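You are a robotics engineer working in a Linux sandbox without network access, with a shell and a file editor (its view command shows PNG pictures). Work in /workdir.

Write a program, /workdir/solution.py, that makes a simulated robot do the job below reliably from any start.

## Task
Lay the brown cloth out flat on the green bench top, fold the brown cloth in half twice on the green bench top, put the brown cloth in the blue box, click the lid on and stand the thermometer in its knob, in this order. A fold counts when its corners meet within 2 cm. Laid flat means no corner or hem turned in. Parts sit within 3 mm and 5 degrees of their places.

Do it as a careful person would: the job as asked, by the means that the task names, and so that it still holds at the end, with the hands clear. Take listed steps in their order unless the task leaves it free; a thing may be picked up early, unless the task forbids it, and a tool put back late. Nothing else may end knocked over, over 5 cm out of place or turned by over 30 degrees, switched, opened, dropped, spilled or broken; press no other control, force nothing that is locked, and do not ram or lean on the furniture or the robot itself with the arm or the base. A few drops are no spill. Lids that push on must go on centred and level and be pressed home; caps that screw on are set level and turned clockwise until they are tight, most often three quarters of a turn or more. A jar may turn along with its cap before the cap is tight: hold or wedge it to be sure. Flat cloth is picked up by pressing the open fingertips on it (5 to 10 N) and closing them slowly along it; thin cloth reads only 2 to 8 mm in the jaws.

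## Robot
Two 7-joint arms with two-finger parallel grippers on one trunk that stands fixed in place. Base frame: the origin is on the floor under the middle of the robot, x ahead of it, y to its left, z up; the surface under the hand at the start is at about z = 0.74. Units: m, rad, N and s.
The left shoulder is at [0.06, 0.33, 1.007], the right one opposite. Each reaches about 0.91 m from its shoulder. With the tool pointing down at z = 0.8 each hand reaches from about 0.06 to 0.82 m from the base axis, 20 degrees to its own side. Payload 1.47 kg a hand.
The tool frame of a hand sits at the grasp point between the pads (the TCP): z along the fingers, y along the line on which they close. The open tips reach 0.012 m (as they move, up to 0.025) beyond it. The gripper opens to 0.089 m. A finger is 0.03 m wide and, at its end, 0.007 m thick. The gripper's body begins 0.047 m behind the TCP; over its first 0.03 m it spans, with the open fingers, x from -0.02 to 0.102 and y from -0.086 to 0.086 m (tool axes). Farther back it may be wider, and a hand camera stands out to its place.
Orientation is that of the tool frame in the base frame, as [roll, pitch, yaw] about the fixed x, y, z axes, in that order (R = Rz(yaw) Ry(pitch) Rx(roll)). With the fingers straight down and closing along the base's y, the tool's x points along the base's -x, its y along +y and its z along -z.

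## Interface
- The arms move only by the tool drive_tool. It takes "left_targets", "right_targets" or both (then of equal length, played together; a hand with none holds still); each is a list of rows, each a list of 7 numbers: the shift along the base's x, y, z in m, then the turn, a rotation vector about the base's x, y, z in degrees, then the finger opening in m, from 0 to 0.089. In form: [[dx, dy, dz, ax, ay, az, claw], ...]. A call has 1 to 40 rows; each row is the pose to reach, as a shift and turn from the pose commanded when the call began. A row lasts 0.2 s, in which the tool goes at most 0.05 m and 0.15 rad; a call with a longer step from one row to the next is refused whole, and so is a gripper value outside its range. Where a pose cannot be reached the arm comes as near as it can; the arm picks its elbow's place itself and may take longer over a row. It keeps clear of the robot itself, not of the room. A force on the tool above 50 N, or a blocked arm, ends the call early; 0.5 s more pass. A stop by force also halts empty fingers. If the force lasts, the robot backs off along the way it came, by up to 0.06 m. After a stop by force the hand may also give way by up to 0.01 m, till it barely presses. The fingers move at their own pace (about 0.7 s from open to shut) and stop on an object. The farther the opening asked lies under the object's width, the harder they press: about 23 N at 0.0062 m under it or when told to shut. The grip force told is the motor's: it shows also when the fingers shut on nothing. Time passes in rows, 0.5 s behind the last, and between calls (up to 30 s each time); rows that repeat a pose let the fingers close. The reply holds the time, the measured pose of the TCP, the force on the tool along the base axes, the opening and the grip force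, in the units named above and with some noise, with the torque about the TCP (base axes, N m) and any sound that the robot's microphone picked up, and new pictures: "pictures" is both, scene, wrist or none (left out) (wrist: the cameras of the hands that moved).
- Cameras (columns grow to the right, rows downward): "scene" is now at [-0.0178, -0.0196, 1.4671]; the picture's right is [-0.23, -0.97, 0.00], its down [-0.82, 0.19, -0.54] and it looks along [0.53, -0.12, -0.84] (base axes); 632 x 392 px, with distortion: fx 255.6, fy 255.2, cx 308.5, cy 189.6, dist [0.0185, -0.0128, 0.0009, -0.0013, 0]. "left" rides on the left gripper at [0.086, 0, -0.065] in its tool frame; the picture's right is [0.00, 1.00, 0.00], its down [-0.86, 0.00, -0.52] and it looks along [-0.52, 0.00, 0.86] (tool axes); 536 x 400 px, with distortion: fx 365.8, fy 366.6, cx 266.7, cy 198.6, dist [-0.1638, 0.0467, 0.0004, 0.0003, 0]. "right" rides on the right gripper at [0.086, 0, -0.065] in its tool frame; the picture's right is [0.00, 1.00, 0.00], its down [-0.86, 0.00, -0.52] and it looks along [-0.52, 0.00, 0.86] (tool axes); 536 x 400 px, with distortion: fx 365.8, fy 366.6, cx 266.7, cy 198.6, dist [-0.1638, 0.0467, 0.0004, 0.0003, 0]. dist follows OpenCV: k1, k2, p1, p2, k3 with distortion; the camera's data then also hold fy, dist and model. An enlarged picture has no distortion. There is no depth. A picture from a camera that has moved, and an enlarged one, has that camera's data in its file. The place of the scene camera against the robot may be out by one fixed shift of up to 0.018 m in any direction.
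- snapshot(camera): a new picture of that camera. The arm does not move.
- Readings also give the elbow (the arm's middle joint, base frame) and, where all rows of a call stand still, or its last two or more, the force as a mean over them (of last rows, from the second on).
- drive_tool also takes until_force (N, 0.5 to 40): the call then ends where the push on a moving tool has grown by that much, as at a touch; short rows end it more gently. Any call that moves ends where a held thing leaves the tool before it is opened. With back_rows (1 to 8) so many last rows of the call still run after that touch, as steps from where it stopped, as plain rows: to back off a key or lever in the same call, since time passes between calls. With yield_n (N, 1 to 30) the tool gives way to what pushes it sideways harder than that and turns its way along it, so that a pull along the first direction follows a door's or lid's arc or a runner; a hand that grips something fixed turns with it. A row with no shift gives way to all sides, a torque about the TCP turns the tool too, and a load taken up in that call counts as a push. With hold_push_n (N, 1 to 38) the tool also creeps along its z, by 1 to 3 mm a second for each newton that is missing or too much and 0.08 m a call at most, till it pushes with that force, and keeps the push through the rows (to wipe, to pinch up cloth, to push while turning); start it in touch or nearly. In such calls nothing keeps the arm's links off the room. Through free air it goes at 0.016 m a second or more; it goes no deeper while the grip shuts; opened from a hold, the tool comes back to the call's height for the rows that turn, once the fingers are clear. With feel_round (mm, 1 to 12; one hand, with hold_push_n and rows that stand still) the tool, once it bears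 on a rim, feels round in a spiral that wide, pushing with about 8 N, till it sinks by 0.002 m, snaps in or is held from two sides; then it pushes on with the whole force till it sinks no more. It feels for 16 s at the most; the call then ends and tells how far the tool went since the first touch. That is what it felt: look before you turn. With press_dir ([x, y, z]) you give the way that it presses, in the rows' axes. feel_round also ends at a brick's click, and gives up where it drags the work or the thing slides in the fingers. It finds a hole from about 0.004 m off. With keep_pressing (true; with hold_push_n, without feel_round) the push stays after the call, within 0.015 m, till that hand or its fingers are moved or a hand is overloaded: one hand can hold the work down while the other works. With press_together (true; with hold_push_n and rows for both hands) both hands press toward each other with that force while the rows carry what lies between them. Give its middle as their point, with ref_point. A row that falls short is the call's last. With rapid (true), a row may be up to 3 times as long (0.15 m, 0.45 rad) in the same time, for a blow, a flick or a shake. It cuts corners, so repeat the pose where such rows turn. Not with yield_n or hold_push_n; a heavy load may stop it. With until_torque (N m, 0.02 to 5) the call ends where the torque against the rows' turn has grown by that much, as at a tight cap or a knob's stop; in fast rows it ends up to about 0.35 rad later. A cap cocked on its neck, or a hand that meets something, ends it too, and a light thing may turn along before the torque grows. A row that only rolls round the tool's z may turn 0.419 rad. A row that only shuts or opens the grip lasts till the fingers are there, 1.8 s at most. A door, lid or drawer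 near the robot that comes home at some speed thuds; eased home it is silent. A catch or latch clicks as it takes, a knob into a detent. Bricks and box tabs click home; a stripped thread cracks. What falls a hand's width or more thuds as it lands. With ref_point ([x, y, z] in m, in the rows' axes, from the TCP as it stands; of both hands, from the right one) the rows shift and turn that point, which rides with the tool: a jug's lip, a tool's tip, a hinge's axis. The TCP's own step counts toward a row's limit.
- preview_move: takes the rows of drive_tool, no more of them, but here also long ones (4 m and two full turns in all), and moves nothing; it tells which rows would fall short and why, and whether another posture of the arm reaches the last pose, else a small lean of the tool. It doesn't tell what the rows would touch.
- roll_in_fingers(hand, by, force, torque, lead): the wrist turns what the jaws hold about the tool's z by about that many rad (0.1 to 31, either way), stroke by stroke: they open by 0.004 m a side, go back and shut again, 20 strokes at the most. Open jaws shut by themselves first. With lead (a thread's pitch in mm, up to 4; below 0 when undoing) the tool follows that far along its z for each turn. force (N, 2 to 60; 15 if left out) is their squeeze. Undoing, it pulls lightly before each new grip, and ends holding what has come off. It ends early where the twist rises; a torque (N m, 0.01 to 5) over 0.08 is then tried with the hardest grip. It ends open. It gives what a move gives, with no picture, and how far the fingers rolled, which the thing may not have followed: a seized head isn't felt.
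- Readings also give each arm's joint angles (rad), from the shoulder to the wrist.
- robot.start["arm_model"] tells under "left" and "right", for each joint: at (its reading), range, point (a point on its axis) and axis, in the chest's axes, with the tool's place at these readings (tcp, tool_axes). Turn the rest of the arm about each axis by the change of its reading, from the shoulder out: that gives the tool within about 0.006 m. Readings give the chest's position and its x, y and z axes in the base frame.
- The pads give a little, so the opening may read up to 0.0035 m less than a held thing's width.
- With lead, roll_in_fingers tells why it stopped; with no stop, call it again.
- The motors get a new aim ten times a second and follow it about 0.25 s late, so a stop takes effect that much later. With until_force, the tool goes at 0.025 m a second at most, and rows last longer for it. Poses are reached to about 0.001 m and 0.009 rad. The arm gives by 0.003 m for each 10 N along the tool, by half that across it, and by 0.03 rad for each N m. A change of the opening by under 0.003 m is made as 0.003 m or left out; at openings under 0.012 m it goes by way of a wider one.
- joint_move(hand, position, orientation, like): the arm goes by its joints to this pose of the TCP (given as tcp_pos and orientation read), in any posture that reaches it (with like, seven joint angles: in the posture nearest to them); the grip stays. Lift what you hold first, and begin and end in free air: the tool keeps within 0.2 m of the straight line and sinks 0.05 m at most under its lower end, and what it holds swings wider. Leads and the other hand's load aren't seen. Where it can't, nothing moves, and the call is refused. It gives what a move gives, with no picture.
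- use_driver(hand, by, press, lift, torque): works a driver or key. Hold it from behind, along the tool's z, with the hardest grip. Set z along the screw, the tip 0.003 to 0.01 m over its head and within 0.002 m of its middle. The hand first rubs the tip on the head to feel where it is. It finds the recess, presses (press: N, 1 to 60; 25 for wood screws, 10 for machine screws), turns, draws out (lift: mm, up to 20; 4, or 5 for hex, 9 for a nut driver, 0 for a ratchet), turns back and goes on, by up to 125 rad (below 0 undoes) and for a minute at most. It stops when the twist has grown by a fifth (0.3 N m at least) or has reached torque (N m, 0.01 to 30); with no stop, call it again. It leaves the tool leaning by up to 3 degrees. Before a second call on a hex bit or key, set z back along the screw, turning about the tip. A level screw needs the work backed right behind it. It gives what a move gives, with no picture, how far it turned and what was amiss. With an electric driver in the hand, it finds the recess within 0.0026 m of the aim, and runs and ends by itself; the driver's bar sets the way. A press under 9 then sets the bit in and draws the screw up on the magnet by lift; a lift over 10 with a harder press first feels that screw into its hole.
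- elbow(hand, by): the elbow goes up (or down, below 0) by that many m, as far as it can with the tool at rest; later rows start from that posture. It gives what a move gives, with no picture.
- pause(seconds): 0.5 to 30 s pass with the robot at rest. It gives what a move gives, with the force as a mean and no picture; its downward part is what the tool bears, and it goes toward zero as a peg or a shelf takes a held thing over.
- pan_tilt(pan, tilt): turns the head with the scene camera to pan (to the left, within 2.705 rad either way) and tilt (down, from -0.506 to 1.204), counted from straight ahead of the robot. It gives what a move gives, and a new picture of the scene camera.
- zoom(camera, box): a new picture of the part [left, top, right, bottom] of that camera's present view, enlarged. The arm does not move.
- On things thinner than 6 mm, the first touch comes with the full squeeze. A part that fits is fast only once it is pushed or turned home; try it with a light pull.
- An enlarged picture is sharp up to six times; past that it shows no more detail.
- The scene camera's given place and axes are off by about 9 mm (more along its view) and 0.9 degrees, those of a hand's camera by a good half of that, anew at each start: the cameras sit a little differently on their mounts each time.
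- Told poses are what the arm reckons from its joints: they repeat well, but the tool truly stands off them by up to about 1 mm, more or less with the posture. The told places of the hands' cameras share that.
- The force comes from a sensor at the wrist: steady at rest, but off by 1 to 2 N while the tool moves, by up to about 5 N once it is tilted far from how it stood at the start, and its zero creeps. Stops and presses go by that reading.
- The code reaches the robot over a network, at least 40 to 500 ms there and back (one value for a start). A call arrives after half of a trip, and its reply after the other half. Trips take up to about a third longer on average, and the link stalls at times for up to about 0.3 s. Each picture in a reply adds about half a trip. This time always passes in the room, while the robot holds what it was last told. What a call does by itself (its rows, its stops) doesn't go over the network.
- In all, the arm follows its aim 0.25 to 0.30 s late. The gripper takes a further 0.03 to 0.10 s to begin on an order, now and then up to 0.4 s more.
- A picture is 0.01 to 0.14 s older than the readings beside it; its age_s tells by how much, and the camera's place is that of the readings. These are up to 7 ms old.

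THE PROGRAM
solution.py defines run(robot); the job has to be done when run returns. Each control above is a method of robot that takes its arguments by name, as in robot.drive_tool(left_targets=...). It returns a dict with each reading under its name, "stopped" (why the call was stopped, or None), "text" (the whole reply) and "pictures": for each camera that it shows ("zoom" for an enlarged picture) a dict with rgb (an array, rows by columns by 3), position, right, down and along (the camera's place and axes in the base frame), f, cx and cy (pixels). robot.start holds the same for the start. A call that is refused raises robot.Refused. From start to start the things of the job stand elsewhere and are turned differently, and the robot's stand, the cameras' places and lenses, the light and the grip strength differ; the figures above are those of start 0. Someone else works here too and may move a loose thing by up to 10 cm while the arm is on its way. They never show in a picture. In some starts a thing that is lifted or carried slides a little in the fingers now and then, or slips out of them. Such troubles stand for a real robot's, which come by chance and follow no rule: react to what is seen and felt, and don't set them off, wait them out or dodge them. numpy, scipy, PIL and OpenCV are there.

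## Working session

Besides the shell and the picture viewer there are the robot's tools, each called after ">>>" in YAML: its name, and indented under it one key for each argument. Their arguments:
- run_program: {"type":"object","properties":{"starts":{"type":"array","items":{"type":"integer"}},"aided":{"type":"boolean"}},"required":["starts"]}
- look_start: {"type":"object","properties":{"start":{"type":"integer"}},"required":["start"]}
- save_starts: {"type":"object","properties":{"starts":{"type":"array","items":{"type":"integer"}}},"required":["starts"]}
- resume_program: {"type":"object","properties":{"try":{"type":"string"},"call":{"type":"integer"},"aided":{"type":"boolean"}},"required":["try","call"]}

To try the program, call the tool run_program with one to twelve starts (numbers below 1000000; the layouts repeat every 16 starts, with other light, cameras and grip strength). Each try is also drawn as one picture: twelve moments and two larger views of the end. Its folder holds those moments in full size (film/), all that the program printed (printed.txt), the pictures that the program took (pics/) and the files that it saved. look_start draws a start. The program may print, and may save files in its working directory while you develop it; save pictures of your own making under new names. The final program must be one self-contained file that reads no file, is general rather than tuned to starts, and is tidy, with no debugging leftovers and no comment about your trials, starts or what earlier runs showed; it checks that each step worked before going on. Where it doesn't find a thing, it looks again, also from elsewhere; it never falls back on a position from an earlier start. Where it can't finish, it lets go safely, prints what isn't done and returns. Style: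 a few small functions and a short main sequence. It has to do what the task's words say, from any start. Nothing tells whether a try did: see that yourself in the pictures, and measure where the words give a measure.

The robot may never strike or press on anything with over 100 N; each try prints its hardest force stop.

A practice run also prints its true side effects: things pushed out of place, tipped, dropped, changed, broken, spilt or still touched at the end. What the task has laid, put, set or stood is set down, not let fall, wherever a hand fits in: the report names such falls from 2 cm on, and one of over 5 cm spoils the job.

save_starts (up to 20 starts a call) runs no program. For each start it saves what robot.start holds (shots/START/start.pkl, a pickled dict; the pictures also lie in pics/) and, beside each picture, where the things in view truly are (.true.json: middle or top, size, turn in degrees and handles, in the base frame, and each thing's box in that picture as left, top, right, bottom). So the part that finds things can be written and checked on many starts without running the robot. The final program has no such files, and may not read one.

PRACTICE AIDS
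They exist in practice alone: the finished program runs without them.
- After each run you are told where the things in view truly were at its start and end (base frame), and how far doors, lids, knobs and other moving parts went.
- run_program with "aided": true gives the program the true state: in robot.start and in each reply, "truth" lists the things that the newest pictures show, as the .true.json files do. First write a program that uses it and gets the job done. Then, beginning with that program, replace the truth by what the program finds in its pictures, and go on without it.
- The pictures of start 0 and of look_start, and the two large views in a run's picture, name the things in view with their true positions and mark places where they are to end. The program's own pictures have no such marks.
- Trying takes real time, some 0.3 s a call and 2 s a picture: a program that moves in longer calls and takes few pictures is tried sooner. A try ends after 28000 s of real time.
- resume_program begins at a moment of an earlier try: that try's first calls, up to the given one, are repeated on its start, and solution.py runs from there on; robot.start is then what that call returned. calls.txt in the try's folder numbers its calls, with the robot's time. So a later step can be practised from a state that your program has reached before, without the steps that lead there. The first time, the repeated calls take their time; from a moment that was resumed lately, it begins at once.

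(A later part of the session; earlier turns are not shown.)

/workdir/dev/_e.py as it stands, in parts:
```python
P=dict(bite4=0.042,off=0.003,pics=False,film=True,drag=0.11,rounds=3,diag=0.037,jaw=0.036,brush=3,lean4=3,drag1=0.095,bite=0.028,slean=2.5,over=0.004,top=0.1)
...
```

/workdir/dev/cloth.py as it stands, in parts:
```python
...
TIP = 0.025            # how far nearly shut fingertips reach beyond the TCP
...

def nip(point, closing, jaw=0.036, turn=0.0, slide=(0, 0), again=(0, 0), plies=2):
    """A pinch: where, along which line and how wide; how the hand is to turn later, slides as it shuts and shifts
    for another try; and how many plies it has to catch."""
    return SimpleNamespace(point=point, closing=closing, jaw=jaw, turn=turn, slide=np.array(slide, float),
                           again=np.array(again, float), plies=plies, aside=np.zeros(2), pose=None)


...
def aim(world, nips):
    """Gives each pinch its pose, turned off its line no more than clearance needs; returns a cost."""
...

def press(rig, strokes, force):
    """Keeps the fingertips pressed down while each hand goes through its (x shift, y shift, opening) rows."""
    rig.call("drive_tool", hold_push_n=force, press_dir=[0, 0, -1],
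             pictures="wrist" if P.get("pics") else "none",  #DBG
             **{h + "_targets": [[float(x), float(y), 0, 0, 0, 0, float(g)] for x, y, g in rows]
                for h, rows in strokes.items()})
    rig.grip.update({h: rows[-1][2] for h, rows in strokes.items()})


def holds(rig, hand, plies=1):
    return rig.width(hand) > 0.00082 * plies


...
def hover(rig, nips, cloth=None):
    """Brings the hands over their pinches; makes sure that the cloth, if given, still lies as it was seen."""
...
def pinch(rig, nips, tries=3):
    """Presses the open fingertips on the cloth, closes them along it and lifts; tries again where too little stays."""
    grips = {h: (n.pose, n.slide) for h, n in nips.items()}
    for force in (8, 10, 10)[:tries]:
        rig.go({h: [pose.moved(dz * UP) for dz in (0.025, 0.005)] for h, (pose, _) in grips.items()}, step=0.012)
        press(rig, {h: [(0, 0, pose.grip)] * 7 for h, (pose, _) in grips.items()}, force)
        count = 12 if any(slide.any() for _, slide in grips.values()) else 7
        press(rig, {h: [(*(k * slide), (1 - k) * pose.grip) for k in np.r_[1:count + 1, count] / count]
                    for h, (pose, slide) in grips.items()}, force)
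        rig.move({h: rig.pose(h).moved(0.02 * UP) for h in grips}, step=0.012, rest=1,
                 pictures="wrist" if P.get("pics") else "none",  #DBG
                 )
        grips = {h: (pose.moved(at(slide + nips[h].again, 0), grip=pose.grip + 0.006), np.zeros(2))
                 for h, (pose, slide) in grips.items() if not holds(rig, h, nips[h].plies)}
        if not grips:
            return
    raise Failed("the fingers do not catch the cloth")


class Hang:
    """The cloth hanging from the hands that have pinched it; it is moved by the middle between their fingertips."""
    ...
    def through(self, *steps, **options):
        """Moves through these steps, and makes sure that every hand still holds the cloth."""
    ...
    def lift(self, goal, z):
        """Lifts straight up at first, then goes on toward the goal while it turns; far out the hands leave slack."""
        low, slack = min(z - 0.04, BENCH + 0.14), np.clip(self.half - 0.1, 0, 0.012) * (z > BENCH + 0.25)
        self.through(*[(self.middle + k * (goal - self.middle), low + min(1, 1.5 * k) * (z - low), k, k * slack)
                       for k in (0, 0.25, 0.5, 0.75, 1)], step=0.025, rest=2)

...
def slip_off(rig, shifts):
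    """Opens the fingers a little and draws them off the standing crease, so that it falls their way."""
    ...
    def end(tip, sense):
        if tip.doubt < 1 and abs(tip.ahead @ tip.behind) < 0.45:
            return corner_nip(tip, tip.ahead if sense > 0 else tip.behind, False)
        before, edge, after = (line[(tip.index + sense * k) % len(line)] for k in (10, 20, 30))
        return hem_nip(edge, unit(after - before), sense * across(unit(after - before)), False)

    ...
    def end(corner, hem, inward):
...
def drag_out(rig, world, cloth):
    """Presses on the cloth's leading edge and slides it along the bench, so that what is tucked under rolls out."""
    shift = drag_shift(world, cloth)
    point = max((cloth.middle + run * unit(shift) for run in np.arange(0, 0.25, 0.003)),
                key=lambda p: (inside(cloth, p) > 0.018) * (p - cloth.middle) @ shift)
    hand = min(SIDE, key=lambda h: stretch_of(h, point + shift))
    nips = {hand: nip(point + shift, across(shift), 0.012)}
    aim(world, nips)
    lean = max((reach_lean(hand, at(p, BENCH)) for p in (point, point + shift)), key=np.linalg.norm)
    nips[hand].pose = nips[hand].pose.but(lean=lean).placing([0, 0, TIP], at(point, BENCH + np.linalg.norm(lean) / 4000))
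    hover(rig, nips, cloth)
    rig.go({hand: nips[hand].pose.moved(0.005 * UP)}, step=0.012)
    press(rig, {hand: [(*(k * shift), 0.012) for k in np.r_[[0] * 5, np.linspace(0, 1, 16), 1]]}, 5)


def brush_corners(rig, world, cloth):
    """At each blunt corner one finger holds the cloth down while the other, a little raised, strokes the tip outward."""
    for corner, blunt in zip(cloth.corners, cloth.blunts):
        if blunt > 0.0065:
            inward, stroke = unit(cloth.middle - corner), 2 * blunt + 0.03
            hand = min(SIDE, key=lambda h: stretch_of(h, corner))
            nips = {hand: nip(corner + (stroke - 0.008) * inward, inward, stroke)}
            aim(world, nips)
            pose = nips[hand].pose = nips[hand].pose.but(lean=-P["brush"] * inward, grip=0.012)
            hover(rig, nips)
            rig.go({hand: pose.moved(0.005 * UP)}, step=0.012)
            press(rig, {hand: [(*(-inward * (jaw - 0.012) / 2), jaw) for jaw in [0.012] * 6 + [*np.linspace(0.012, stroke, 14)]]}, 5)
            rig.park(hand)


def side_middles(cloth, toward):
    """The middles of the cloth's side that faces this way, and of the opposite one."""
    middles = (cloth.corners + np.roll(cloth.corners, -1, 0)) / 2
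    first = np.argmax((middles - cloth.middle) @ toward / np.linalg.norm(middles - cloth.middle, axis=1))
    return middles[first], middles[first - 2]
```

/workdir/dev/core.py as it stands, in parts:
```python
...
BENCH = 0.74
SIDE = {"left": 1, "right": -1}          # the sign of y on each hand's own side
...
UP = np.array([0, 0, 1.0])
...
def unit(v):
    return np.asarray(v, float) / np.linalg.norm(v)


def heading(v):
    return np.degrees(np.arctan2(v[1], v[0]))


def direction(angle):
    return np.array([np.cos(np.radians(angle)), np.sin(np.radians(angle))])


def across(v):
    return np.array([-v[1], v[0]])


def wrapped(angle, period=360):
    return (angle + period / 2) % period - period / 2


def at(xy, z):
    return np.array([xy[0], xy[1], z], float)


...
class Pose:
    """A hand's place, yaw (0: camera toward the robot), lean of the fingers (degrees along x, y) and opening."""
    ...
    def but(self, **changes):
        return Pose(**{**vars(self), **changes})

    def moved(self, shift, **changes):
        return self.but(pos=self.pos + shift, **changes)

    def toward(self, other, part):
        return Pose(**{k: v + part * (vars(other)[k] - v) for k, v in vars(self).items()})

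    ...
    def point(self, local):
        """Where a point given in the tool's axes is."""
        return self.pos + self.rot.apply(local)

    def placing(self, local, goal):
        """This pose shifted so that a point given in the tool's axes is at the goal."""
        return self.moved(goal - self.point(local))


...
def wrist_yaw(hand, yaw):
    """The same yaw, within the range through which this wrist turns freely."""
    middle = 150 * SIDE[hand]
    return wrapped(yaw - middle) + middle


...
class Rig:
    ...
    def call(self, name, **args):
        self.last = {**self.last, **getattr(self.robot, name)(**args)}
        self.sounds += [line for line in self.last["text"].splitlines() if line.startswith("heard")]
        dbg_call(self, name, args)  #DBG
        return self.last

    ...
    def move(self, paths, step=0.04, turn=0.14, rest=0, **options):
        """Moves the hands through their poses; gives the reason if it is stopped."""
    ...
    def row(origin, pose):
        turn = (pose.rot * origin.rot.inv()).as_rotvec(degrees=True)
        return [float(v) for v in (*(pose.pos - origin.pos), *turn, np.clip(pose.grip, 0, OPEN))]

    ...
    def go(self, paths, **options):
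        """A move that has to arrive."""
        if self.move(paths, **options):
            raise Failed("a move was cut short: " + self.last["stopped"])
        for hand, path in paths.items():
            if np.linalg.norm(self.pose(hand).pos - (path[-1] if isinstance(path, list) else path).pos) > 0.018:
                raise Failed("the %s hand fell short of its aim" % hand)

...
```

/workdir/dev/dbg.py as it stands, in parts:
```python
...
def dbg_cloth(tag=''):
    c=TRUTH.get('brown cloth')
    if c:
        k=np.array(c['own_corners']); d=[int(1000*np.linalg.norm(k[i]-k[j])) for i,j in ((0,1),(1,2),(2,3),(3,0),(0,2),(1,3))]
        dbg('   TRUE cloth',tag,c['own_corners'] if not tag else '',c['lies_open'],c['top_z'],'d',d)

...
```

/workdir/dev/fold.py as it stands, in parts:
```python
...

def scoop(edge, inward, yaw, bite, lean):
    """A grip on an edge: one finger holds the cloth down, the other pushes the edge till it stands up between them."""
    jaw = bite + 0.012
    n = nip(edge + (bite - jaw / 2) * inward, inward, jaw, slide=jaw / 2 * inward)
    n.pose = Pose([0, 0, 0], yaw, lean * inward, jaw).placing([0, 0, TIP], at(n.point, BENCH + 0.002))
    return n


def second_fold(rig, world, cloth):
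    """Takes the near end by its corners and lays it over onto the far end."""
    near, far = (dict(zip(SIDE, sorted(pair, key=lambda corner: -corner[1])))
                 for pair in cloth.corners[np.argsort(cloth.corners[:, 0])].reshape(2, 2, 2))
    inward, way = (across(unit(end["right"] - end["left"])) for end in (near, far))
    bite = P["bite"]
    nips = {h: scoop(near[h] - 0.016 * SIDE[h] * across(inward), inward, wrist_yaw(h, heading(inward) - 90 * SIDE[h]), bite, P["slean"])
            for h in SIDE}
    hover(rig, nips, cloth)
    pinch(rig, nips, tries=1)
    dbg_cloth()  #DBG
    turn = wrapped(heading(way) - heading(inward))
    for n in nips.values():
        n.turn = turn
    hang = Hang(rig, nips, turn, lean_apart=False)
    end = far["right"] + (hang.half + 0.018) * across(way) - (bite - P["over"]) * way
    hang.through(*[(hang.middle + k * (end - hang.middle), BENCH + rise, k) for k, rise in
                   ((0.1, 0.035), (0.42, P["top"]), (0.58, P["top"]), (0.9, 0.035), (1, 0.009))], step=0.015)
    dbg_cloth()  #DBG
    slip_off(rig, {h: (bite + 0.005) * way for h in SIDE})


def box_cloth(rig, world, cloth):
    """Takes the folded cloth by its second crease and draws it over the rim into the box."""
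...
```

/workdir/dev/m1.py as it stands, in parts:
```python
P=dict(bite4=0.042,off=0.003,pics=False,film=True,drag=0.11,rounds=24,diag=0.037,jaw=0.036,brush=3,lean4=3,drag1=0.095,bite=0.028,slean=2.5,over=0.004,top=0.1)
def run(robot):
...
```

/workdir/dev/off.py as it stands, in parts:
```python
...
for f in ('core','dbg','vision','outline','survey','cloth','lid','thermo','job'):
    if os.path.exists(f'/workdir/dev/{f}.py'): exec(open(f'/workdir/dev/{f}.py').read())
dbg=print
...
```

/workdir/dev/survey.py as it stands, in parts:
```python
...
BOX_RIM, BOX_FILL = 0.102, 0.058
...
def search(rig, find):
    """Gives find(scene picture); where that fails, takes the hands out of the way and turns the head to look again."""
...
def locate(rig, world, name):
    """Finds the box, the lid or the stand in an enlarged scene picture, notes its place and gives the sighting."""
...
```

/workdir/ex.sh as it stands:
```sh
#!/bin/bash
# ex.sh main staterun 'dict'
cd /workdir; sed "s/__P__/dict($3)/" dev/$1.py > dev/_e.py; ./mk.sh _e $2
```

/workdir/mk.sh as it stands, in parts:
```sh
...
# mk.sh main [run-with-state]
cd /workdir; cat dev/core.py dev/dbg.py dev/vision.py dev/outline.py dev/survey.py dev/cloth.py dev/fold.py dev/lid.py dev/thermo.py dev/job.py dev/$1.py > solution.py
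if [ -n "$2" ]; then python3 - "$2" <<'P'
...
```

```bash
cd /workdir && cat dev/lid.py dev/thermo.py; cat folds.py dig.py lg.sh
```

```text
# ------------------------------------------------------------------ taking and setting down rigid things

def look_from(rig, hand, pose):
    rig.go({hand: pose}, rest=2, pictures="wrist")
    return View(rig.last["pictures"][hand], hand, rig.mounts[hand])


def carried(pose, place, goal, turn=0.0):
    """The pose that brings a thing held at this place to the goal, turned about the vertical."""
    spin = Rot.from_euler("z", turn, degrees=True)
    return Pose(at(goal, 0) + spin.apply(pose.pos - at(place, 0)), pose.yaw + turn,
                spin.apply(at(pose.lean, 0))[:2], pose.grip)


def shut_on(rig, hand, pose, width):
    rig.go({hand: pose.but(grip=0.0)}, rest=1)
    if abs(rig.width(hand) + 0.001 - width) > 0.004:
        raise Failed("the %s hand did not get hold" % hand)
    return pose.but(grip=0.0)


def seize(rig, hand, grip, shift_seen, width):
    """Takes a last look from just above the grip, comes down by feel and shuts; gives the holding pose."""
    rig.go({hand: above(hand, grip)}, step=0.048)
    shift = shift_seen(look_from(rig, hand, grip.moved(0.05 * UP)))
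    if np.linalg.norm(shift) > 0.007:
        raise Failed("the thing to be taken has moved")
    grip = grip.moved(at(shift, 0))
    rig.move({hand: [grip.moved(0.04 * UP), grip]}, step=0.01, until_force=5)
    short = rig.pose(hand).pos[2] - grip.pos[2]
    if short > 0.004:
        raise Failed("the fingers come down on something")
    return shut_on(rig, hand, grip.moved(max(short, 0) * UP), width)


def set_down(rig, hand, pose, opening):
    """Lowers what the hand holds till it touches, near this pose, and opens the fingers."""
    rig.go({hand: pose.moved(0.014 * UP)}, step=0.02)
    rig.move({hand: pose.moved(-0.006 * UP)}, step=0.002, until_force=2.5)
    rig.go({hand: rig.pose(hand).but(grip=opening)}, rest=1)


def withdraw(rig, hand):
    rig.go({hand: rig.pose(hand).moved(0.07 * UP)}, step=0.025)


def push_down(rig, force, rows=8, **options):
    """Presses with the right hand where it stands; gives the height of its TCP afterwards."""
    rig.call("drive_tool", right_targets=[[0.0] * 7] * rows, hold_push_n=force, **options)
    return rig.pose("right").pos[2]


# ------------------------------------------------------------------ the lid

KNOB = 0.032
SEATED = BENCH + BOX_RIM - LID_PLUG      # the height of the lid's foot on the closed box


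def see_knob(view, place, foot=BENCH):
    """Where the knob of a lid whose foot is at this height stands in a hand's picture."""
    knob = lambda p: rings(at(p, foot), [(LID_PLATE, KNOB / 2), (LID_HEIGHT - 0.0005, KNOB / 2)])
    near = view.region(slab(np.r_[place[:2], 0], 0.08, foot, foot + LID_HEIGHT))
    points = edge_points(view, largest(view.mask("blue") & near, 400, "knob"), (-1, 0, 0.3))
    found, misfit = fit_shape(knob, [(view, points)], place)
    dbg("   KNOB", found[:2], "%.2f" % misfit, dbg_true("lid"))  #DBG
    if misfit > 2.6:
        raise Failed("the knob does not look as it should")
    return found[:2]


def take_lid(rig, world, hand):
    """Grips the knob square to the lid's edges, leaning about the closing line if the reach calls for it."""
    tips = at(world.lid, BENCH + LID_PLATE + 0.004)
    lean = 1.3 * np.linalg.norm(reach_lean(hand, tips))
    yaw = wrist_yaw(hand, heading(tips[:2] - SHOULDER[hand]) + 180) if lean else 110 * SIDE[hand]
    yaw += wrapped(world.lid[2] - yaw, 90)
    grip = leaning(tips + (0.012 + 0.015 * np.sin(np.radians(lean))) * UP, yaw, lean, 0.06, 0.01)
    return seize(rig, hand, grip, lambda view: see_knob(view, world.lid) - world.lid[:2], KNOB)


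def shift_lid(rig, world, place):
    """Carries the lid low over the bench with the left hand and sets it down at a new place."""
    swept = np.vstack([solid("lid", p) for p in (world.lid, place)])
    lift = UP * (0.016 if all(gap(swept, o) > 0.02 for o in small_things(rig, world)) else 0.06)
    grip = take_lid(rig, world, "left")
    goal = carried(grip, world.lid, place, wrapped(place[2] - world.lid[2], 90))
    rig.go({"left": [grip.moved(lift), goal.moved(lift)]}, step=0.03)
    set_down(rig, "left", goal, 0.06)
    withdraw(rig, "left")
    rig.park("left")
    locate(rig, world, "lid")


def lid_askew(rig, world, foot):
    """By how many degrees the lid, held over the box, is turned against it in the scene camera."""
    view = rig.zoom(rig.look("scene"), solid("lid", world.box, 0.04, foot))
    contour = largest(view.mask("white") & view.region(solid("lid", world.box, 0.03, foot)), 400, "lid")
    place, misfit = fit_shape(lambda p: solid("lid", p, 0, foot), [(view, edge_points(view, contour, (1, 0, 0), "green"))],
                              world.box, [world.box[2]])
    dbg("   ASKEW", place - world.box, "%.2f" % misfit, dbg_true("lid"), dbg_true("box")); dbg_save("askew", [view])  #DBG
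    return wrapped(place[2] - world.box[2], 90) if misfit < 2.6 else 0.0


def click_home(rig, seat):
    """Lowers the lid on the box and presses it; feels round first if it stays on the rim. Tells whether it clicked."""
    heard = len(rig.sounds)
    rig.move({"right": seat.moved(-0.003 * UP)}, step=0.002, until_force=5)
    if push_down(rig, 10, 4) > seat.pos[2] + 0.006:
        push_down(rig, 12, 2, feel_round=6)
    for force in (28, 38):
        depth = seat.pos[2] - push_down(rig, force)
        dbg("   pressed", depth, dbg_true("lid"), dbg_true("box"), rig.sounds[heard:])  #DBG
        if any("snap" in sound or "click" in sound for sound in rig.sounds[heard:]):
            return True
    return False


def close_box(rig, world):
    """Brings the lid within the right hand's reach, sets it on the box and presses it home."""
    locate(rig, world, "box")
    locate(rig, world, "lid")
    if stretch_of("right", world.lid) > 0.68:
        shift_lid(rig, world, np.r_[world.middle - [0, 0.03], world.box[2]])
    grip = take_lid(rig, world, "right")
    seat = carried(grip, grip.pos, world.box, wrapped(world.box[2] - world.lid[2], 90)).moved((SEATED - BENCH) * UP)
    over = seat.moved(0.025 * UP)
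    rig.go({"right": [grip.but(pos=at(grip.pos, over.pos[2])), over]}, rest=1)
    for _ in range(2):
        askew = lid_askew(rig, world, SEATED + 0.025)
        seat.yaw -= askew * (abs(askew) > 0.7)
        rig.go({"right": seat.moved(0.02 * UP)})
        if click_home(rig, seat):
            rig.go({"right": rig.pose("right").but(grip=0.06)}, rest=1)
            withdraw(rig, "right")
            world.lid = world.box
            return
        rig.go({"right": seat.moved(0.025 * UP)}, step=0.01, rest=1)
    rig.go({"right": grip.but(pos=at(grip.pos, over.pos[2]))})
    set_down(rig, "right", grip, 0.06)
    raise Failed("the lid does not click on")

# ------------------------------------------------------------------ the thermometer

DIAL, STEM_END = 0.04, 0.033      # the dial's width; from the dial's middle to the stem's end
FACE = [(-0.0065, 0.0194)]
BACK = [(0.0065, 0.02), (STEM_END, 0.002)]
FLANK = [(-0.007, 0.0188), (0.007, 0.018), (STEM_END, 0.002)]     # its sides mirror the bench and look narrower
# For each tilt of the stem from straight down in which it can rest: the height of the dial's middle, and what shows.
RESTS = {0: (STEM_END, FACE), 57: (0.0206, FLANK), 90: (0.02, FLANK), 180: (0.007, BACK)}


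def stem_frame(tilt, way):
    return Rot.from_euler("yz", [180 - tilt, way], degrees=True)


def strange(view, world, near=None, within=0.0):
    """The mask of what is on the bench besides cloth, box, lid and stand."""
    stand = np.vstack([solid("stand", world.stand, 0.004), rings(at(world.stand, BENCH), [(0.036, 0.016)])])
    mask = bench_mask(view, world, near, within) & ~view.mask("green") & ~grown(view.mask("brown"), 2)
    for points, bright in ((stand, view.mask("white")), (solid("box", world.box, 0.012), False),
                           (solid("lid", world.lid, 0.006), False)):
        if near is None or gap(points, near) < within + 0.05:
            mask &= ~view.region(points) | bright
    return grown(grown(mask & (view.bright > 0.45), -1), 1)


def spot_thermometer(scene, world):
    for contour in blobs(strange(scene, world), 12):
        middle, radius = cv2.minEnclosingCircle(np.float32(scene.on_plane(contour, BENCH + 0.025)))
        if 0.012 < radius < 0.05:
            return np.array(middle)
    raise Failed("the thermometer is not in view")


def hull_points(view, mask):
    hull = cv2.convexHull(largest(mask, 400, "thermometer"))
    return view.flat(blobs(cv2.fillConvexPoly(np.zeros(mask.shape, np.uint8), hull, 1))[0][::3])


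def see_thermometer(views, world, near, tilts=RESTS):
    """How the thermometer rests in a hand's pictures: the dial's middle, the stem's tilt and the way it points."""
    masks = [strange(view, world, near, 0.07) for view in views]
    whites = [grown(grown(mask & view.mask("white"), -2), 2) for view, mask in zip(views, masks)]
    fits = []
    for tilt in (t for t in tilts if t or all(blobs(white, 400) for white in whites)):
        height, profile = RESTS[tilt]
        sightings = [(view, hull_points(view, mask)) for view, mask in zip(views, masks if tilt else whites)]
        guess = views[0].on_plane(largest(masks[0], 400, "thermometer"), BENCH + height).mean(0)
        for foot in [BENCH] + [BENCH + SOLIDS["stand"][2]] * bool(gap(guess, solid("stand", world.stand)) < 0.01):
            place, misfit = fit_shape(lambda p: rings(at(p, foot + height), profile, stem_frame(tilt, p[2])),
                                      sightings, guess, range(0, 360, 45 if tilt % 180 else 360), noise=2.0)
            fits.append(SimpleNamespace(middle=at(place, foot + height), tilt=tilt, way=place[2], misfit=misfit))
    best = min(fits, key=lambda fit: fit.misfit, default=None)
    if best: dbg("   TH", best.middle, best.tilt, int(best.way), [(f.tilt, round(float(f.misfit), 2)) for f in fits], dbg_true("thermometer"))  #DBG
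    if not best or best.misfit > 2.6:
        raise Failed("the thermometer does not look as it should")
    return best


def small_things(rig, world):
    """The outlines of the stand and the thermometer."""
    locate(rig, world, "stand")
    world.thermometer = search(rig, lambda scene: spot_thermometer(scene, world))
    return solid("stand", world.stand), rings(at(world.thermometer, BENCH), [(0, 0.03)])


def find_thermometer(rig, world, hand=None):
    """Looks at the thermometer from two sides with the hand that is to take it."""
    near = search(rig, lambda scene: spot_thermometer(scene, world))
    hand = hand or ("right" if stretch_of("right", near) < 0.68 and near[1] < world.middle[1] + 0.1 else "left")
    views = [look_from(rig, hand, eye_pose(hand, at(near, BENCH + 0.03), 0.2, yaw * SIDE[hand])) for yaw in (45, 165)]
    dbg_save("th", views)  #DBG
    return hand, see_thermometer(views, world, near)


def dial_depth(tilt):
    """How far beyond the TCP the dial's middle is taken."""
    return 0.0215 if tilt == 180 else 0.009


def take_thermometer(rig, world, hand, seen, lean=0):
    """Grips the dial by its rim, the hand turned to where it has room, the camera over the face if it lies askew."""
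    post, knob = (rings(at(p, 0), [(0, KNOB / 2)]) for p in (world.stand, world.lid))

    def cost(grip):
        fingers, body = slab(np.r_[seen.middle[:2], grip.yaw], (0.03, 0.085), 0), footprint(grip)
        pairs = [(fingers, post), (body, solid("box", world.box, 0.005))]
        pairs += [(fingers, solid("stand", world.stand)), (fingers, solid("lid", world.lid))] * (seen.tilt > 0)
        pairs += [(body, post), (body, knob)] * bool(lean)
        twist = abs(grip.yaw - 170 * SIDE[hand])
        return (sum(max(0, 0.008 - gap(*pair)) for pair in pairs) * 1000 + max(0, twist - 125)
                + (abs(wrapped(grip.yaw - seen.way)) if seen.tilt % 180 else twist) / 180)

    yaws = (seen.way, seen.way + 180) if seen.tilt % 180 else range(0, 360, 10)
    depth = dial_depth(seen.tilt) - 0.012 * np.sin(np.radians(-lean))
    grip = min((leaning(seen.middle, wrist_yaw(hand, yaw), lean, 0.062, depth) for yaw in yaws), key=cost)
    shift = lambda view: see_thermometer([view], world, seen.middle, [seen.tilt]).middle[:2] - seen.middle[:2]
    return seize(rig, hand, grip, shift, DIAL)


def move_thermometer(rig, world, hand, seen, place, upright):
    """Carries the thermometer to a free place; if asked, tips it there toward standing on its stem."""
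    lean = -20 if upright and seen.tilt == 180 else 0
    grip = take_thermometer(rig, world, hand, seen, lean)
    depth = (seen.middle - grip.pos) @ grip.rot.apply(UP)
    upright = upright and (seen.tilt % 180 == 0 or abs(wrapped(grip.yaw - seen.way)) < 90)
    yaw = (168 if upright else 90) * SIDE[hand]
    pose = lambda tilt, lean, depth, grip=0.0: leaning(at(place, BENCH + RESTS[tilt][0]), yaw, lean, grip, depth)
    goal = pose(seen.tilt, lean, depth)
    rig.go({hand: [p.but(pos=at(p.pos, goal.pos[2] + 0.055)) for p in (grip, goal)]}, step=0.035)
    if upright and seen.tilt == 180:
        rig.go({hand: pose(90, 60, depth).moved(0.04 * UP)})
        set_down(rig, hand, pose(90, 60, depth), 0.047)
        rig.go({hand: [pose(90, angle, 0.012, 0.047) for angle in (45, 20, 0, -27)]})
        dbg(dbg_true("thermometer"))  #DBG
        rig.go({hand: shut_on(rig, hand, pose(90, -27, 0.012), DIAL).moved(0.035 * UP)}, step=0.02)
        goal = pose(0, 63, 0.012)
    elif upright:
        goal = pose(57, 33, depth) if seen.tilt == 90 else pose(0, seen.tilt, depth)
    rig.go({hand: goal.moved(0.03 * UP)})
    set_down(rig, hand, goal, 0.062)
    withdraw(rig, hand)
    rig.park(hand)


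def covered(view, place):
    """Whether something hides the top of the knob on the closed box."""
    return view.mask("blue")[view.region(rings(at(place, SEATED + LID_HEIGHT), [(0, 0.006)]))].mean() < 0.5


def feed_stem(rig, world, grip):
    """Takes the upright thermometer over the box and feeds its stem into the knob; tells whether it went in."""
    over = lambda place: grip.but(pos=at(place, grip.pos[2] + SEATED - BENCH + LID_HEIGHT))
    aside = over(world.box[:2] + 0.05 * direction(grip.yaw)).moved(0.02 * UP)
    rig.go({"right": grip.but(pos=at(grip.pos, aside.pos[2]))})
    world.lid = np.r_[see_knob(look_from(rig, "right", aside), world.box, SEATED), world.box[2]]
    touch = over(world.lid)
    for _ in range(2):
        rig.go({"right": touch.moved(0.014 * UP)}, step=0.015)
        rig.move({"right": touch.moved(-0.028 * UP)}, step=0.003, until_force=4)
        if push_down(rig, 8, 6) > touch.pos[2] - 0.012:
            push_down(rig, 10, 2, feel_round=6)
        sunk = touch.pos[2] - push_down(rig, 12, 5)
        dbg("   sunk", sunk, dbg_true("thermometer"), dbg_true("lid"))  #DBG
        if sunk > 0.012:
            return True
    return False


def stand_in_knob(rig, world):
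    """Stands the thermometer up within the right hand's reach, takes it by the dial and sets it into the knob."""
    for _ in range(4):
        hand, seen = find_thermometer(rig, world)
        if hand == "right" and seen.tilt == 0:
            break
        move_thermometer(rig, world, hand, seen, world.middle, upright=True)
    else:
        raise Failed("the thermometer does not stay upright")
    grip = take_thermometer(rig, world, "right", seen)
    if not feed_stem(rig, world, grip):
        rig.go({"right": [p.but(pos=at(p.pos, 0.95)) for p in (rig.pose("right"), grip)]}, step=0.025)
        set_down(rig, "right", grip, 0.062)
        raise Failed("the stem does not find the bore")
    rig.go({"right": rig.pose("right").but(grip=0.062)}, rest=1)
    withdraw(rig, "right")
    if not covered(look_from(rig, "right", eye_pose("right", at(world.lid, SEATED + LID_HEIGHT), 0.2, grip.yaw)), world.lid):
        raise Failed("the thermometer did not stay in the knob")
# folds.py RUNNO... : true corner offsets after each fold
import sys,re,glob,ast,numpy as np
np.set_printoptions(precision=0,suppress=True)
for r in sys.argv[1:]:
  for d in sorted(glob.glob(f'/workdir/runs/{r}_*'),key=lambda d:int(d.split('start')[1])):
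    st=None;prev=None;k=None;w='';var=''
    for l in open(d+'/log.txt'):
        if re.match(r'\[\d+\] pinch<',l): w+=' '+'/'.join('%.1f'%(float(x)*1000) for x in re.findall(r' w(0\.\d+)',l))
        if 'TRUE cloth  [' in l:
            k=np.array(ast.literal_eval(re.search(r'\[\[.*\]\]',l).group(0)))*1000
            if len(k)<4: continue
            D=np.linalg.norm(k[:,None]-k,axis=2); D2=np.linalg.norm(k[:,None,:2]-k[:,:2],axis=2); name=d.split('/')[-1]
            if st==0:
                o=np.argsort(prev[:,0]); b=sorted(o[:2],key=lambda i:prev[i,1]); t=sorted(o[2:],key=lambda i:prev[i,1])
                a=np.array([np.cos(np.radians(-60)),np.sin(np.radians(-60))]); e=np.array([-a[1],a[0]])
                u=(prev[t[1]]+prev[b[1]]-prev[t[0]]-prev[b[0]])[:2]; u/=np.linalg.norm(u); w+=' shear %3.0f %3.0f'%tuple((prev[t[i],:2]-prev[b[i],:2])@u for i in(0,1))
                print('%-12s fold1%s  top-bottom long (R,L): %3.0f %3.0f  sideways %3.0f %3.0f  z top %s bottom %s  3D %.0f'%(name,w,*[(k[t[i],:2]-k[b[i],:2])@a for i in(0,1)],*[(k[t[i],:2]-k[b[i],:2])@e for i in(0,1)],k[t,2]-741,k[b,2]-741,max(D[t[0],b[0]],D[t[1],b[1]])))
                order=[t[0],b[0],b[1],t[1]]
            elif st in(1,2) and 'order' in dir():
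                q=k[order]-k[order].mean(0)
                print('%-12s %s%s  bottom..top x %s y %s z %s  3D %.0f 2D %.0f'%(name,'fold2' if st==1 else 'box  ' if k[:,2].min()>790 else 'miss ',w,q[:,0],q[:,1],k[order,2]-k[:,2].min(),D.max(),D2.max()),var)
            st=None;w=''
        if l.startswith('VARIANT'): var+=re.search(r'{.*}',l).group(0).replace("'",'').replace(': ','=')
        if l.startswith('STAGE'): st=int(l.split()[1]); prev=k; w=''
import sys,re,glob,ast,numpy as np
for d in sorted(glob.glob(f'/workdir/runs/{sys.argv[1]}_*'),key=lambda d:int(d.split('start')[1])):
    print('==',d.split('/')[-1]); o=''; k=None
    for l in open(d+'/log.txt'):
        if 'TRUE cloth  [' in l:
            k=np.array(ast.literal_eval(re.search(r'\[\[.*\]\]',l).group(0))); op=re.search(r'\]\] (\S+)',l).group(1)
            if len(k)==4:
                D=np.linalg.norm(k[:,None]-k,axis=2)*1000; z=((k[:,2]-0.741)*1000).round().astype(int).tolist()
                if D.max()<90: T='all %.0f'%D.max()
                elif min(max(D[0,1],D[2,3]),max(D[1,2],D[3,0]))<45 and D.max()>280: T='pairs %.0f'%min(max(D[0,1],D[2,3]),max(D[1,2],D[3,0]))
                else: T='open %s diag %.0f z%s'%(op,min(D[0,2],D[1,3]),z)
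            else: T='?'
            if k[:,2].min()>0.79: print('  ',o,'-> box',T,'top',l.split(']]')[1].split()[1]); o=''
        elif l.startswith('STAGE'): print('  ',o,'->',T,'|',seen,'|',l.strip()); o=''
        elif 'SEEN' in l: seen=' '.join(re.findall(r'(?:blunt|dent|bulge) 0\.(\d\d\d)',l))
        elif re.match(r'\[\d+\] pinch<',l): o+=' '+'/'.join('%.1f'%(float(x)*1000) for x in re.findall(r' w(0\.\d+)',l))
        elif l.startswith('VARIANT'): print('  ',l.strip()[:150])
        elif l.startswith(('FAILED','LOST')): print('  ',o,l.strip()[:130]); o=''
        elif l.startswith('DONE') and ('close' in l or 'knob' in l): print('  ',l.strip())
#!/bin/bash
# lg.sh run from to
awk -v a=$2 -v b=$3 'match($0,/^\[[0-9]+\]/){n=substr($0,2,RLENGTH-2)+0} n>=a&&n<=b' /workdir/runs/$1/log.txt | grep -v -e '^STATE' -e 'snapshot t=' -e 'zoom t=' | sed -e "s/the force on the tool changed by as much as was asked; the commanded pose now lies on the row's line, as far along as the tool got/FORCE/; s/out of reach, approached as far as the arm can/SHORT/; s/np.float64//g; s/array//g; s/, /,/g" | sed -e "s/hardest press of base.*//" | cut -c1-${4:-300}
```

```bash
cd /workdir && for i in 1 2 3 4 5 6; do echo "=== bak$i"; ls -la /tmp/dev_bak$i/cloth.py; grep -n -A22 'def box_cloth' /tmp/dev_bak$i/cloth.py | head -30; done; ls runs | tail -30; nproc
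```

```text
=== bak1
-rw-r--r-- 1 agent agent 16330 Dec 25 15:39 /tmp/dev_bak1/cloth.py
305:def box_cloth(rig, world, cloth):
306-    """Takes the folded cloth by its second crease and lays it in the box."""
307-    crease, hems = side_middles(cloth, [-1, 0])
308-    inward, way = unit(hems - crease), direction(wrapped(world.box[2], 90) - 90)
309-    crease = crease + P["along"] * across(inward)
310-    nips = {"right": scoop(crease, inward, P["bite4"], wrapped(heading(-way) - heading(inward)))}
311-    aim(world, nips)
312-    n = nips["right"]
313-    n.pose = n.pose.but(lean=P["tilt4"] * inward).placing([0, 0, TIP], at(n.point, BENCH + n.jaw / 2 * np.radians(P["tilt4"])))
314-    hover(rig, nips)
315-    pinch(rig, nips)
316-    hang, middle, floor = Hang(rig, nips), world.box[:2] + P["along"] * across(-way), BENCH + BOX_FILL
317-    length = 0.165 - P["bite4"] / 2
318-    hang.lift(middle - way * 0.03, BENCH + BOX_RIM + length + 0.04)
319-    hang.through((middle - way * 0.03, floor + length + 0.02), (middle - way * 0.09, floor + length + 0.015), step=0.02)
320-    hang.lay(middle - way * 0.09, middle + way * (length - 0.078), length, floor + 0.004)
321-    slip_off(rig, {"right": 0.008 * way})
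=== bak2
-rw-r--r-- 1 agent agent 16476 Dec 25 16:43 /tmp/dev_bak2/cloth.py
304:def box_cloth(rig, world, cloth):
305-    """Takes the folded cloth by its second crease and lays it in the box."""
306-    locate(rig, world, "box")
307-    crease, hems = side_middles(cloth, [-1, 0])
308-    inward, way = unit(hems - crease), direction(wrapped(world.box[2], 90) - 90)
309-    crease = crease + P["along"] * across(inward)
310-    nips = {"right": scoop(crease, inward, P["bite4"], wrapped(heading(-way) - heading(inward)))}
311-    aim(world, nips)
312-    n = nips["right"]
313-    n.pose = n.pose.but(lean=P["tilt4"] * inward).placing([0, 0, TIP], at(n.point, BENCH + n.jaw / 2 * np.radians(P["tilt4"])))
314-    hover(rig, nips, cloth)
315-    pinch(rig, nips)
316-    hang, middle, floor = Hang(rig, nips), world.box[:2] + P["along"] * across(-way), BENCH + BOX_FILL
317-    length = 0.165 - P["bite4"] / 2
318-    hang.lift(middle - way * 0.03, BENCH + BOX_RIM + length + 0.04)
319-    hang.through((middle - way * 0.03, floor + length + 0.02), (middle - way * 0.09, floor + length + 0.015), step=0.02)
320-    hang.lay(middle - way * 0.09, middle + way * (length - 0.078), length, floor + 0.004)
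321-    slip_off(rig, {"right": 0.008 * way})
=== bak3
-rw-r--r-- 1 agent agent 18481 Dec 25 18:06 /tmp/dev_bak3/cloth.py
334:def box_cloth(rig, world, cloth):
335-    """Takes the folded cloth by its second crease and lays it in the box."""
336-    locate(rig, world, "box")
337-    crease, hems = side_middles(cloth, [-1, 0])
338-    inward, way = unit(hems - crease), direction(wrapped(world.box[2], 90) - 90)
339-    crease = crease + P["along"] * across(inward)
340-    nips = {"right": scoop(crease, inward, P["bite4"], wrapped(heading(-way) - heading(inward)))}
341-    aim(world, nips)
342-    n = nips["right"]
343-    n.pose = n.pose.but(lean=P["tilt4"] * inward).placing([0, 0, TIP], at(n.point, BENCH + n.jaw / 2 * np.radians(P["tilt4"])))
344-    hover(rig, nips, cloth)
345-    pinch(rig, nips)
346-    hang, middle, floor = Hang(rig, nips), world.box[:2] + P["along"] * across(-way), BENCH + BOX_FILL
347-    length = 0.165 - P["bite4"] / 2
348-    hang.lift(middle - way * 0.03, BENCH + BOX_RIM + length + 0.04)
349-    hang.through((middle - way * 0.03, floor + length + 0.02), (middle - way * 0.09, floor + length + 0.015), step=0.02)
350-    hang.lay(middle - way * 0.09, middle + way * (length - 0.078), length, floor + 0.004)
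351-    slip_off(rig, {"right": 0.008 * way})
=== bak4
-rw-r--r-- 1 agent agent 19770 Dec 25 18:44 /tmp/dev_bak4/cloth.py
356:def box_cloth(rig, world, cloth):
357-    """Takes the folded cloth by its second crease and draws it over the rim into the box.
358-
359-    One finger holds the layers down while the other pushes the crease toward it, so that all of them arch up."""
360-    locate(rig, world, "box")
361-    crease, hems = side_middles(cloth, [-1, 0])
362-    inward, way = unit(hems - crease), direction(wrapped(world.box[2], 90) - 90)
363-    bite, jaw = P["bite4"], P["bite4"] + 0.012
364-    nips = {"right": nip(crease + (bite - jaw / 2) * inward, inward, jaw, wrapped(heading(-way) - heading(inward)),
365-                         slide=jaw / 2 * inward, plies=4)}
366-    aim(world, nips)
367-    n = nips["right"]
368-    n.pose = n.pose.but(lean=6 * inward).placing([0, 0, TIP], at(n.point, BENCH + 0.0025))
369-    hover(rig, nips, cloth)
370-    pinch(rig, nips, tries=1)
371-    hang, middle = Hang(rig, nips), world.box[:2]
372-    hang.lift(middle - 0.2 * way, BENCH + 0.18)
373-    hang.through((middle - 0.06 * way, BENCH + 0.15), (middle + 0.02 * way, BENCH + 0.11),
374-                 (middle + (0.096 - bite) * way, BENCH + BOX_FILL + 0.012), step=0.02)
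375-    slip_off(rig, {"right": 0.012 * way})
=== bak5
-rw-r--r-- 1 agent agent 21617 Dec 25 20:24 /tmp/dev_bak5/cloth.py
384:def box_cloth(rig, world, cloth):
385-    """Takes the folded cloth by its second crease and draws it over the rim into the box.
386-
387-    One finger holds the layers down while the other pushes the crease toward it, so that all of them arch up."""
388-    locate(rig, world, "box")
389-    crease, hems = side_middles(cloth, [-1, 0])
390-    inward, way = unit(hems - crease), direction(wrapped(world.box[2], 90) - 90)
391-    bite, jaw = P["bite4"], P["bite4"] + 0.012
392-    nips = {"right": nip(crease + (bite - jaw / 2) * inward, inward, jaw, wrapped(heading(-way) - heading(inward)),
393-                         slide=jaw / 2 * inward, plies=4)}
394-    aim(world, nips)
395-    n = nips["right"]
396-    n.pose = n.pose.but(lean=P["lean4"] * inward).placing([0, 0, TIP], at(n.point, BENCH + 0.0025))
397-    hover(rig, nips, cloth)
398-    pinch(rig, nips, tries=1)
399-    hang, middle = Hang(rig, nips), world.box[:2]
400-    hang.lift(middle - 0.2 * way, BENCH + 0.18)
401-    hang.through((middle - 0.06 * way, BENCH + 0.15), (middle + 0.02 * way, BENCH + 0.11),
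402-                 (middle + (0.096 - bite) * way, BENCH + BOX_FILL + 0.012), step=0.02)
403-    slip_off(rig, {"right": 0.012 * way})
=== bak6
-rw-r--r-- 1 agent agent 25638 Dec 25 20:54 /tmp/dev_bak6/cloth.py
446:def box_cloth(rig, world, cloth):
447-    """Takes the folded cloth by its second crease and draws it over the rim into the box.
448-
449-    One finger holds the layers down while the other pushes the crease toward it, so that all of them arch up."""
450-    locate(rig, world, "box")
451-    crease, hems = side_middles(cloth, [-1, 0])
452-    inward, way, half = unit(hems - crease), direction(wrapped(world.box[2], 90) - 90), 0.08
453-    if P["apex"]:
454-        crease = max(cloth.corners, key=lambda corner: corner @ [-1, 1])
455-        inward, way, half = unit(cloth.middle - crease), direction(wrapped(world.box[2], 90) - 135), 0.113
456-    bite, jaw = P["bite4"], P["bite4"] + 0.012
457-    nips = {"right": nip(crease + (bite - jaw / 2) * inward, inward, jaw, wrapped(heading(-way) - heading(inward)),
458-                         slide=jaw / 2 * inward, plies=3)}
459-    aim(world, nips)
460-    n = nips["right"]
461-    n.pose = n.pose.but(lean=P["lean4"] * inward).placing([0, 0, TIP], at(n.point, BENCH + 0.0025))
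462-    hover(rig, nips, cloth)
463-    pinch(rig, nips, tries=1)
464-    hang, middle, length = Hang(rig, nips), world.box[:2], 2 * half - bite
465-    end = (middle + (half + 0.014 - bite) * way, BENCH + BOX_FILL + 0.012)
466-    if P["apex"] == 2:
467-        hang.lift(middle - 0.22 * way, BENCH + BOX_RIM + length + 0.015)
468-        hang.through((middle - 0.09 * way, BENCH + BOX_RIM + length + 0.015), (middle - 0.09 * way, BENCH + BOX_FILL + length + 0.005),
037_start10
037_start11
037_start2
037_start3
037_start4
037_start5
037_start6
037_start7
037_start8
037_start9
038_start0
038_start1
038_start10
038_start11
038_start2
038_start3
038_start4
038_start5
038_start6
038_start7
038_start8
038_start9
039_start6
040_start6
041_start6
042_start6
043_start6
044_start6
045_start6
046_start6
2
```

```bash
cd /workdir && cp -r dev /tmp/dev_bak7 && python3 - <<'E'
import re
s=open('dev/cloth.py').read()
s=s.replace('''def nip(point, closing, jaw=0.036, turn=0.0, slide=(0, 0), again=(0, 0), plies=2):
    """A pinch: where, along which line and how wide; how the hand is to turn later, slides as it shuts and shifts
    for another try; and how many plies it has to catch."""
    return SimpleNamespace(point=point, closing=closing, jaw=jaw, turn=turn, slide=np.array(slide, float),
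                           again=np.array(again, float), plies=plies, aside=np.zeros(2), pose=None)
''','''def nip(point, closing, jaw=0.036, turn=0.0, slide=(0, 0), rock=(0, 0), again=(0, 0), plies=2):
    """A pinch: where, along which line and how wide; how the hand is to turn later, slides and rocks as it shuts and
    shifts for another try; and how many plies it has to catch."""
    return SimpleNamespace(point=point, closing=closing, jaw=jaw, turn=turn, slide=np.array(slide, float), rock=np.array(rock, float),
                           again=np.array(again, float), plies=plies, aside=np.zeros(2), pose=None)
''')
a=s.index('def press('); b=s.index('def holds(')
s=s[:a]+'''def press(rig, strokes, force, rows):
    """Keeps the fingertips pressed down while each hand goes from its first pose to its second, by these parts."""
    rig.call("drive_tool", hold_push_n=force, press_dir=[0, 0, -1],
             pictures="wrist" if P.get("pics") else "none",  #DBG
             **{h + "_targets": [rig.row(start, start.toward(end, part)) for part in rows] for h, (start, end) in strokes.items()})
    rig.grip.update({h: end.grip for h, (_, end) in strokes.items()})


'''+s[b:]
a=s.index('        press(rig, {h: [(0, 0, pose.grip)] * 7'); b=s.index('        rig.move({h: rig.pose(h).moved(0.02 * UP) for h in grips}')
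s=s[:a]+'''        press(rig, {h: (pose, pose) for h, (pose, _) in grips.items()}, force, [0] * 7)
        count = 12 if any(slide.any() for _, slide in grips.values()) else 7
        press(rig, {h: (pose, pose.but(lean=pose.lean + nips[h].rock, grip=0.0).placing([0, 0, TIP], pose.point([0, 0, TIP]) + at(slide, 0)))
                    for h, (pose, slide) in grips.items()}, force, np.r_[1:count + 1, count] / count)
'''+s[b:]
s=s.replace('''    press(rig, {hand: [(*(k * shift), 0.012) for k in np.r_[[0] * 5, np.linspace(0, 1, 16), 1]]}, 5)''',
'''    press(rig, {hand: (nips[hand].pose, nips[hand].pose.moved(at(shift, 0)))}, 5, np.r_[[0] * 5, np.linspace(0, 1, 16), 1])''')
s=s.replace('''            press(rig, {hand: [(*(-inward * (jaw - 0.012) / 2), jaw) for jaw in [0.012] * 6 + [*np.linspace(0.012, stroke, 14)]]}, 5)''',
'''            press(rig, {hand: (pose, pose.moved(at(-inward * (stroke - 0.012) / 2, 0), grip=stroke))}, 5, np.r_[[0] * 6, np.linspace(0, 1, 14)])''')
open('dev/cloth.py','w').write(s)

s=open('dev/fold.py').read()
a=s.index('def scoop('); b=s.index('def second_fold')
s=s[:a]+'''def scoop(edge, inward, yaw, bite, lean, rock):
    """A grip on an edge: one finger holds the cloth down, the other pushes the edge till it stands up between them."""
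    jaw = bite + 0.012
    n = nip(edge + (bite - jaw / 2) * inward, inward, jaw, slide=jaw / 2 * inward, rock=rock * inward)
    n.pose = Pose([0, 0, 0], yaw, lean * inward, jaw).placing([0, 0, TIP], at(n.point, BENCH + 0.002))
    return n


'''+s[b:]
s=s.replace('''    nips = {h: scoop(near[h] - 0.016 * SIDE[h] * across(inward), inward, wrist_yaw(h, heading(inward) - 90 * SIDE[h]), bite, P["slean"])
            for h in SIDE}''','''    insets = {"left": P["linset"], "right": 0.016}
    nips = {h: scoop(near[h] - insets[h] * SIDE[h] * across(inward), inward, wrist_yaw(h, heading(inward) - 90 * SIDE[h]), bite, P["slean"], P["rock"])
            for h in SIDE}''')
a=s.index('def box_cloth(')
s=s[:a]+'''def box_cloth(rig, world, cloth):
    """Takes the folded cloth by its second crease and draws it over the rim into the box."""
    locate(rig, world, "box")
    edge, opposite = side_middles(cloth, [0, -1] if P["grip"] == "hem" else [-1, 0])
    inward, way, bite, half = unit(opposite - edge), direction(wrapped(world.box[2], 90) - 90), P["bite4"], 0.08
    if P["grip"] == "corner":
        edge = max(cloth.corners, key=lambda corner: corner @ [1, -1])
        inward, way, half = unit(cloth.middle - edge), direction(wrapped(world.box[2], 90) - 45), 0.113
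    turn = wrapped(heading(-way) - heading(inward))
    if P["grip"] == "along":
        n = nip(edge + bite * inward, across(inward), P["jaw4"], turn)
        aim(world, {"right": n})
        bite += 0.015
    else:
        n = scoop(edge, inward, wrist_yaw("right", heading(inward) + (-90 if P["grip"] == "crease" else 90)), bite, P["lean4"], P["rock4"])
        n.turn = turn
    hover(rig, {"right": n}, cloth)
    pinch(rig, {"right": n}, tries=1)
    dbg_cloth("held")  #DBG
    hang, middle, length = Hang(rig, {"right": n}), world.box[:2], 2 * half - bite
    hang.lift(middle - (0.12 + half) * way, BENCH + length + 0.06)
    dbg_cloth("hung")  #DBG
    hang.through((middle - 0.06 * way, BENCH + length * 0.8 + 0.055), (middle + 0.02 * way, BENCH + 0.11),
                 (middle + (half + 0.014 - bite) * way, BENCH + BOX_FILL + 0.015), step=0.02)
    dbg_cloth("laid")  #DBG
    if P["grip"] == "along":
        rig.go({"right": [rig.pose("right").but(grip=P["jaw4"])]}, rest=3)
        rig.go({"right": rig.pose("right").moved(0.06 * UP)}, step=0.02)
    else:
        slip_off(rig, {"right": 0.012 * way})
'''
open('dev/fold.py','w').write(s)
for f in('m1','m3','e15'):
    s=open(f'dev/{f}.py').read()
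    s=s.replace('over=0.004,top=0.1)','over=0.004,top=0.1,linset=0.016,rock=0,grip="crease",rock4=0,jaw4=0.045)')
    open(f'dev/{f}.py','w').write(s)
E
cat > folds.py <<'E'
# folds.py RUNNO... : true corner offsets after each fold (bottom..top order), mm
import sys,re,glob,ast,numpy as np
np.set_printoptions(precision=0,suppress=True)
I=lambda a:' '.join('%3.0f'%x for x in a)
for r in sys.argv[1:]:
  for d in sorted(glob.glob(f'/workdir/runs/{r}_*'),key=lambda d:int(d.split('start')[1])):
    st=None;prev=None;k=None;w='';var='';order=None;name=d.split('/')[-1].replace('start','');last=None;pend=None
    L=list(open(d+'/log.txt'))
    for i,l in enumerate(L):
        if re.match(r'\[\d+\] (pinch|press)<',l) and st is not None and st>=0 and ('press<' not in l or ' w0.0' in l and float(re.findall(r' w(0\.\d+)',l)[0])<0.02): w+=' '+'/'.join('%.1f'%(float(x)*1000) for x in re.findall(r' w(0\.\d+)',l))
        if re.match(r'\[\d+\] through<',l) and st is not None and st>=0: last='/'.join('%.1f'%(float(x)*1000) for x in re.findall(r' w(0\.\d+)',l))
        if l.startswith('FAILED') and st is not None and st>=0: w+=' FAILED'
        if 'TRUE cloth  [' in l and (i+1>=len(L) or 'SEEN' in L[i+1] or st==2 and 'zoom' in L[i-1] ):
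            k=np.array(ast.literal_eval(re.search(r'\[\[.*\]\]',l).group(0)))*1000
            if len(k)<4: continue
            D=np.linalg.norm(k[:,None]-k,axis=2); D2=np.linalg.norm(k[:,None,:2]-k[:,:2],axis=2)
            if st==0:
                j=1 if D[0,1]<D[0,3] else 3
                pairs=sorted([[0,j],[2,4-j]],key=lambda p:k[p,0].mean())   # near, far
                pairs=[sorted(p,key=lambda i:k[i,2]) for p in pairs]
                a=np.array([np.cos(np.radians(-10)),np.sin(np.radians(-10))]); e=np.array([a[1],-a[0]])
                print('%-7s fold1%s>%s  top-bottom (near,far): out %s along %s  z %s  3D %s'%(name,w,last,I([(k[p[1],:2]-k[p[0],:2])@e for p in pairs]),I([(k[p[1],:2]-k[p[0],:2])@a for p in pairs]),I(k[pairs[0]+pairs[1],2]-741),I([D[p[0],p[1]] for p in pairs])))
                order=pairs[1]+pairs[0][::-1]
            elif st in(1,2) and order:
                q=k[order]-k[order].mean(0)
                print('%-7s %s%s>%s  x %s | y %s | z %s  3D %.0f 2D %.0f'%(name,'fold2' if st==1 else 'box  ' if k[:,2].min()>790 else 'miss ',w,last,I(q[:,0]),I(q[:,1]),I(k[order,2]-k[:,2].min()),D.max(),D2.max()),var.split('}')[st-1] if var.count('}')>=st else '')
            st=None;w=''
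        if l.startswith('VARIANT'): var+=re.search(r'{.*}',l).group(0).replace("'",'').replace(': ','=')
        if l.startswith('STAGE'): st=int(l.split()[1]); prev=k; w=''
E
python3 folds.py 046 040; ./ex.sh m3 "" "v=[[dict(slean=3.2,rock=7),dict(slean=3.2,rock=7,linset=0.035),dict(slean=3,linset=0.035,bite=0.034)],[dict(grip='along',bite4=0.01),dict(grip='hem',bite4=0.036,lean4=5.5,rock4=9),dict(grip='crease',bite4=0.03,lean4=6,rock4=9),dict(grip='corner',bite4=0.045,lean4=5,rock4=9)]]"
```

```text
046_6   fold1 2.6/2.6 2.6/2.6>None  top-bottom (near,far): out   6   6 along   6   6  z   0   7   0   1  3D  11   9
046_6   fold2 9.6/2.6 9.6/2.6>None  x   2   6   2  -9 | y   2  -6  -0   4 | z   0   1   4   5  3D 18 2D 18 
046_6   box   8.0 5.8>None  x   2   2  -2  -1 | y  11  14  -8 -16 | z   0   3   3   4  3D 30 2D 30 
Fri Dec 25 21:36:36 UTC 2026
```

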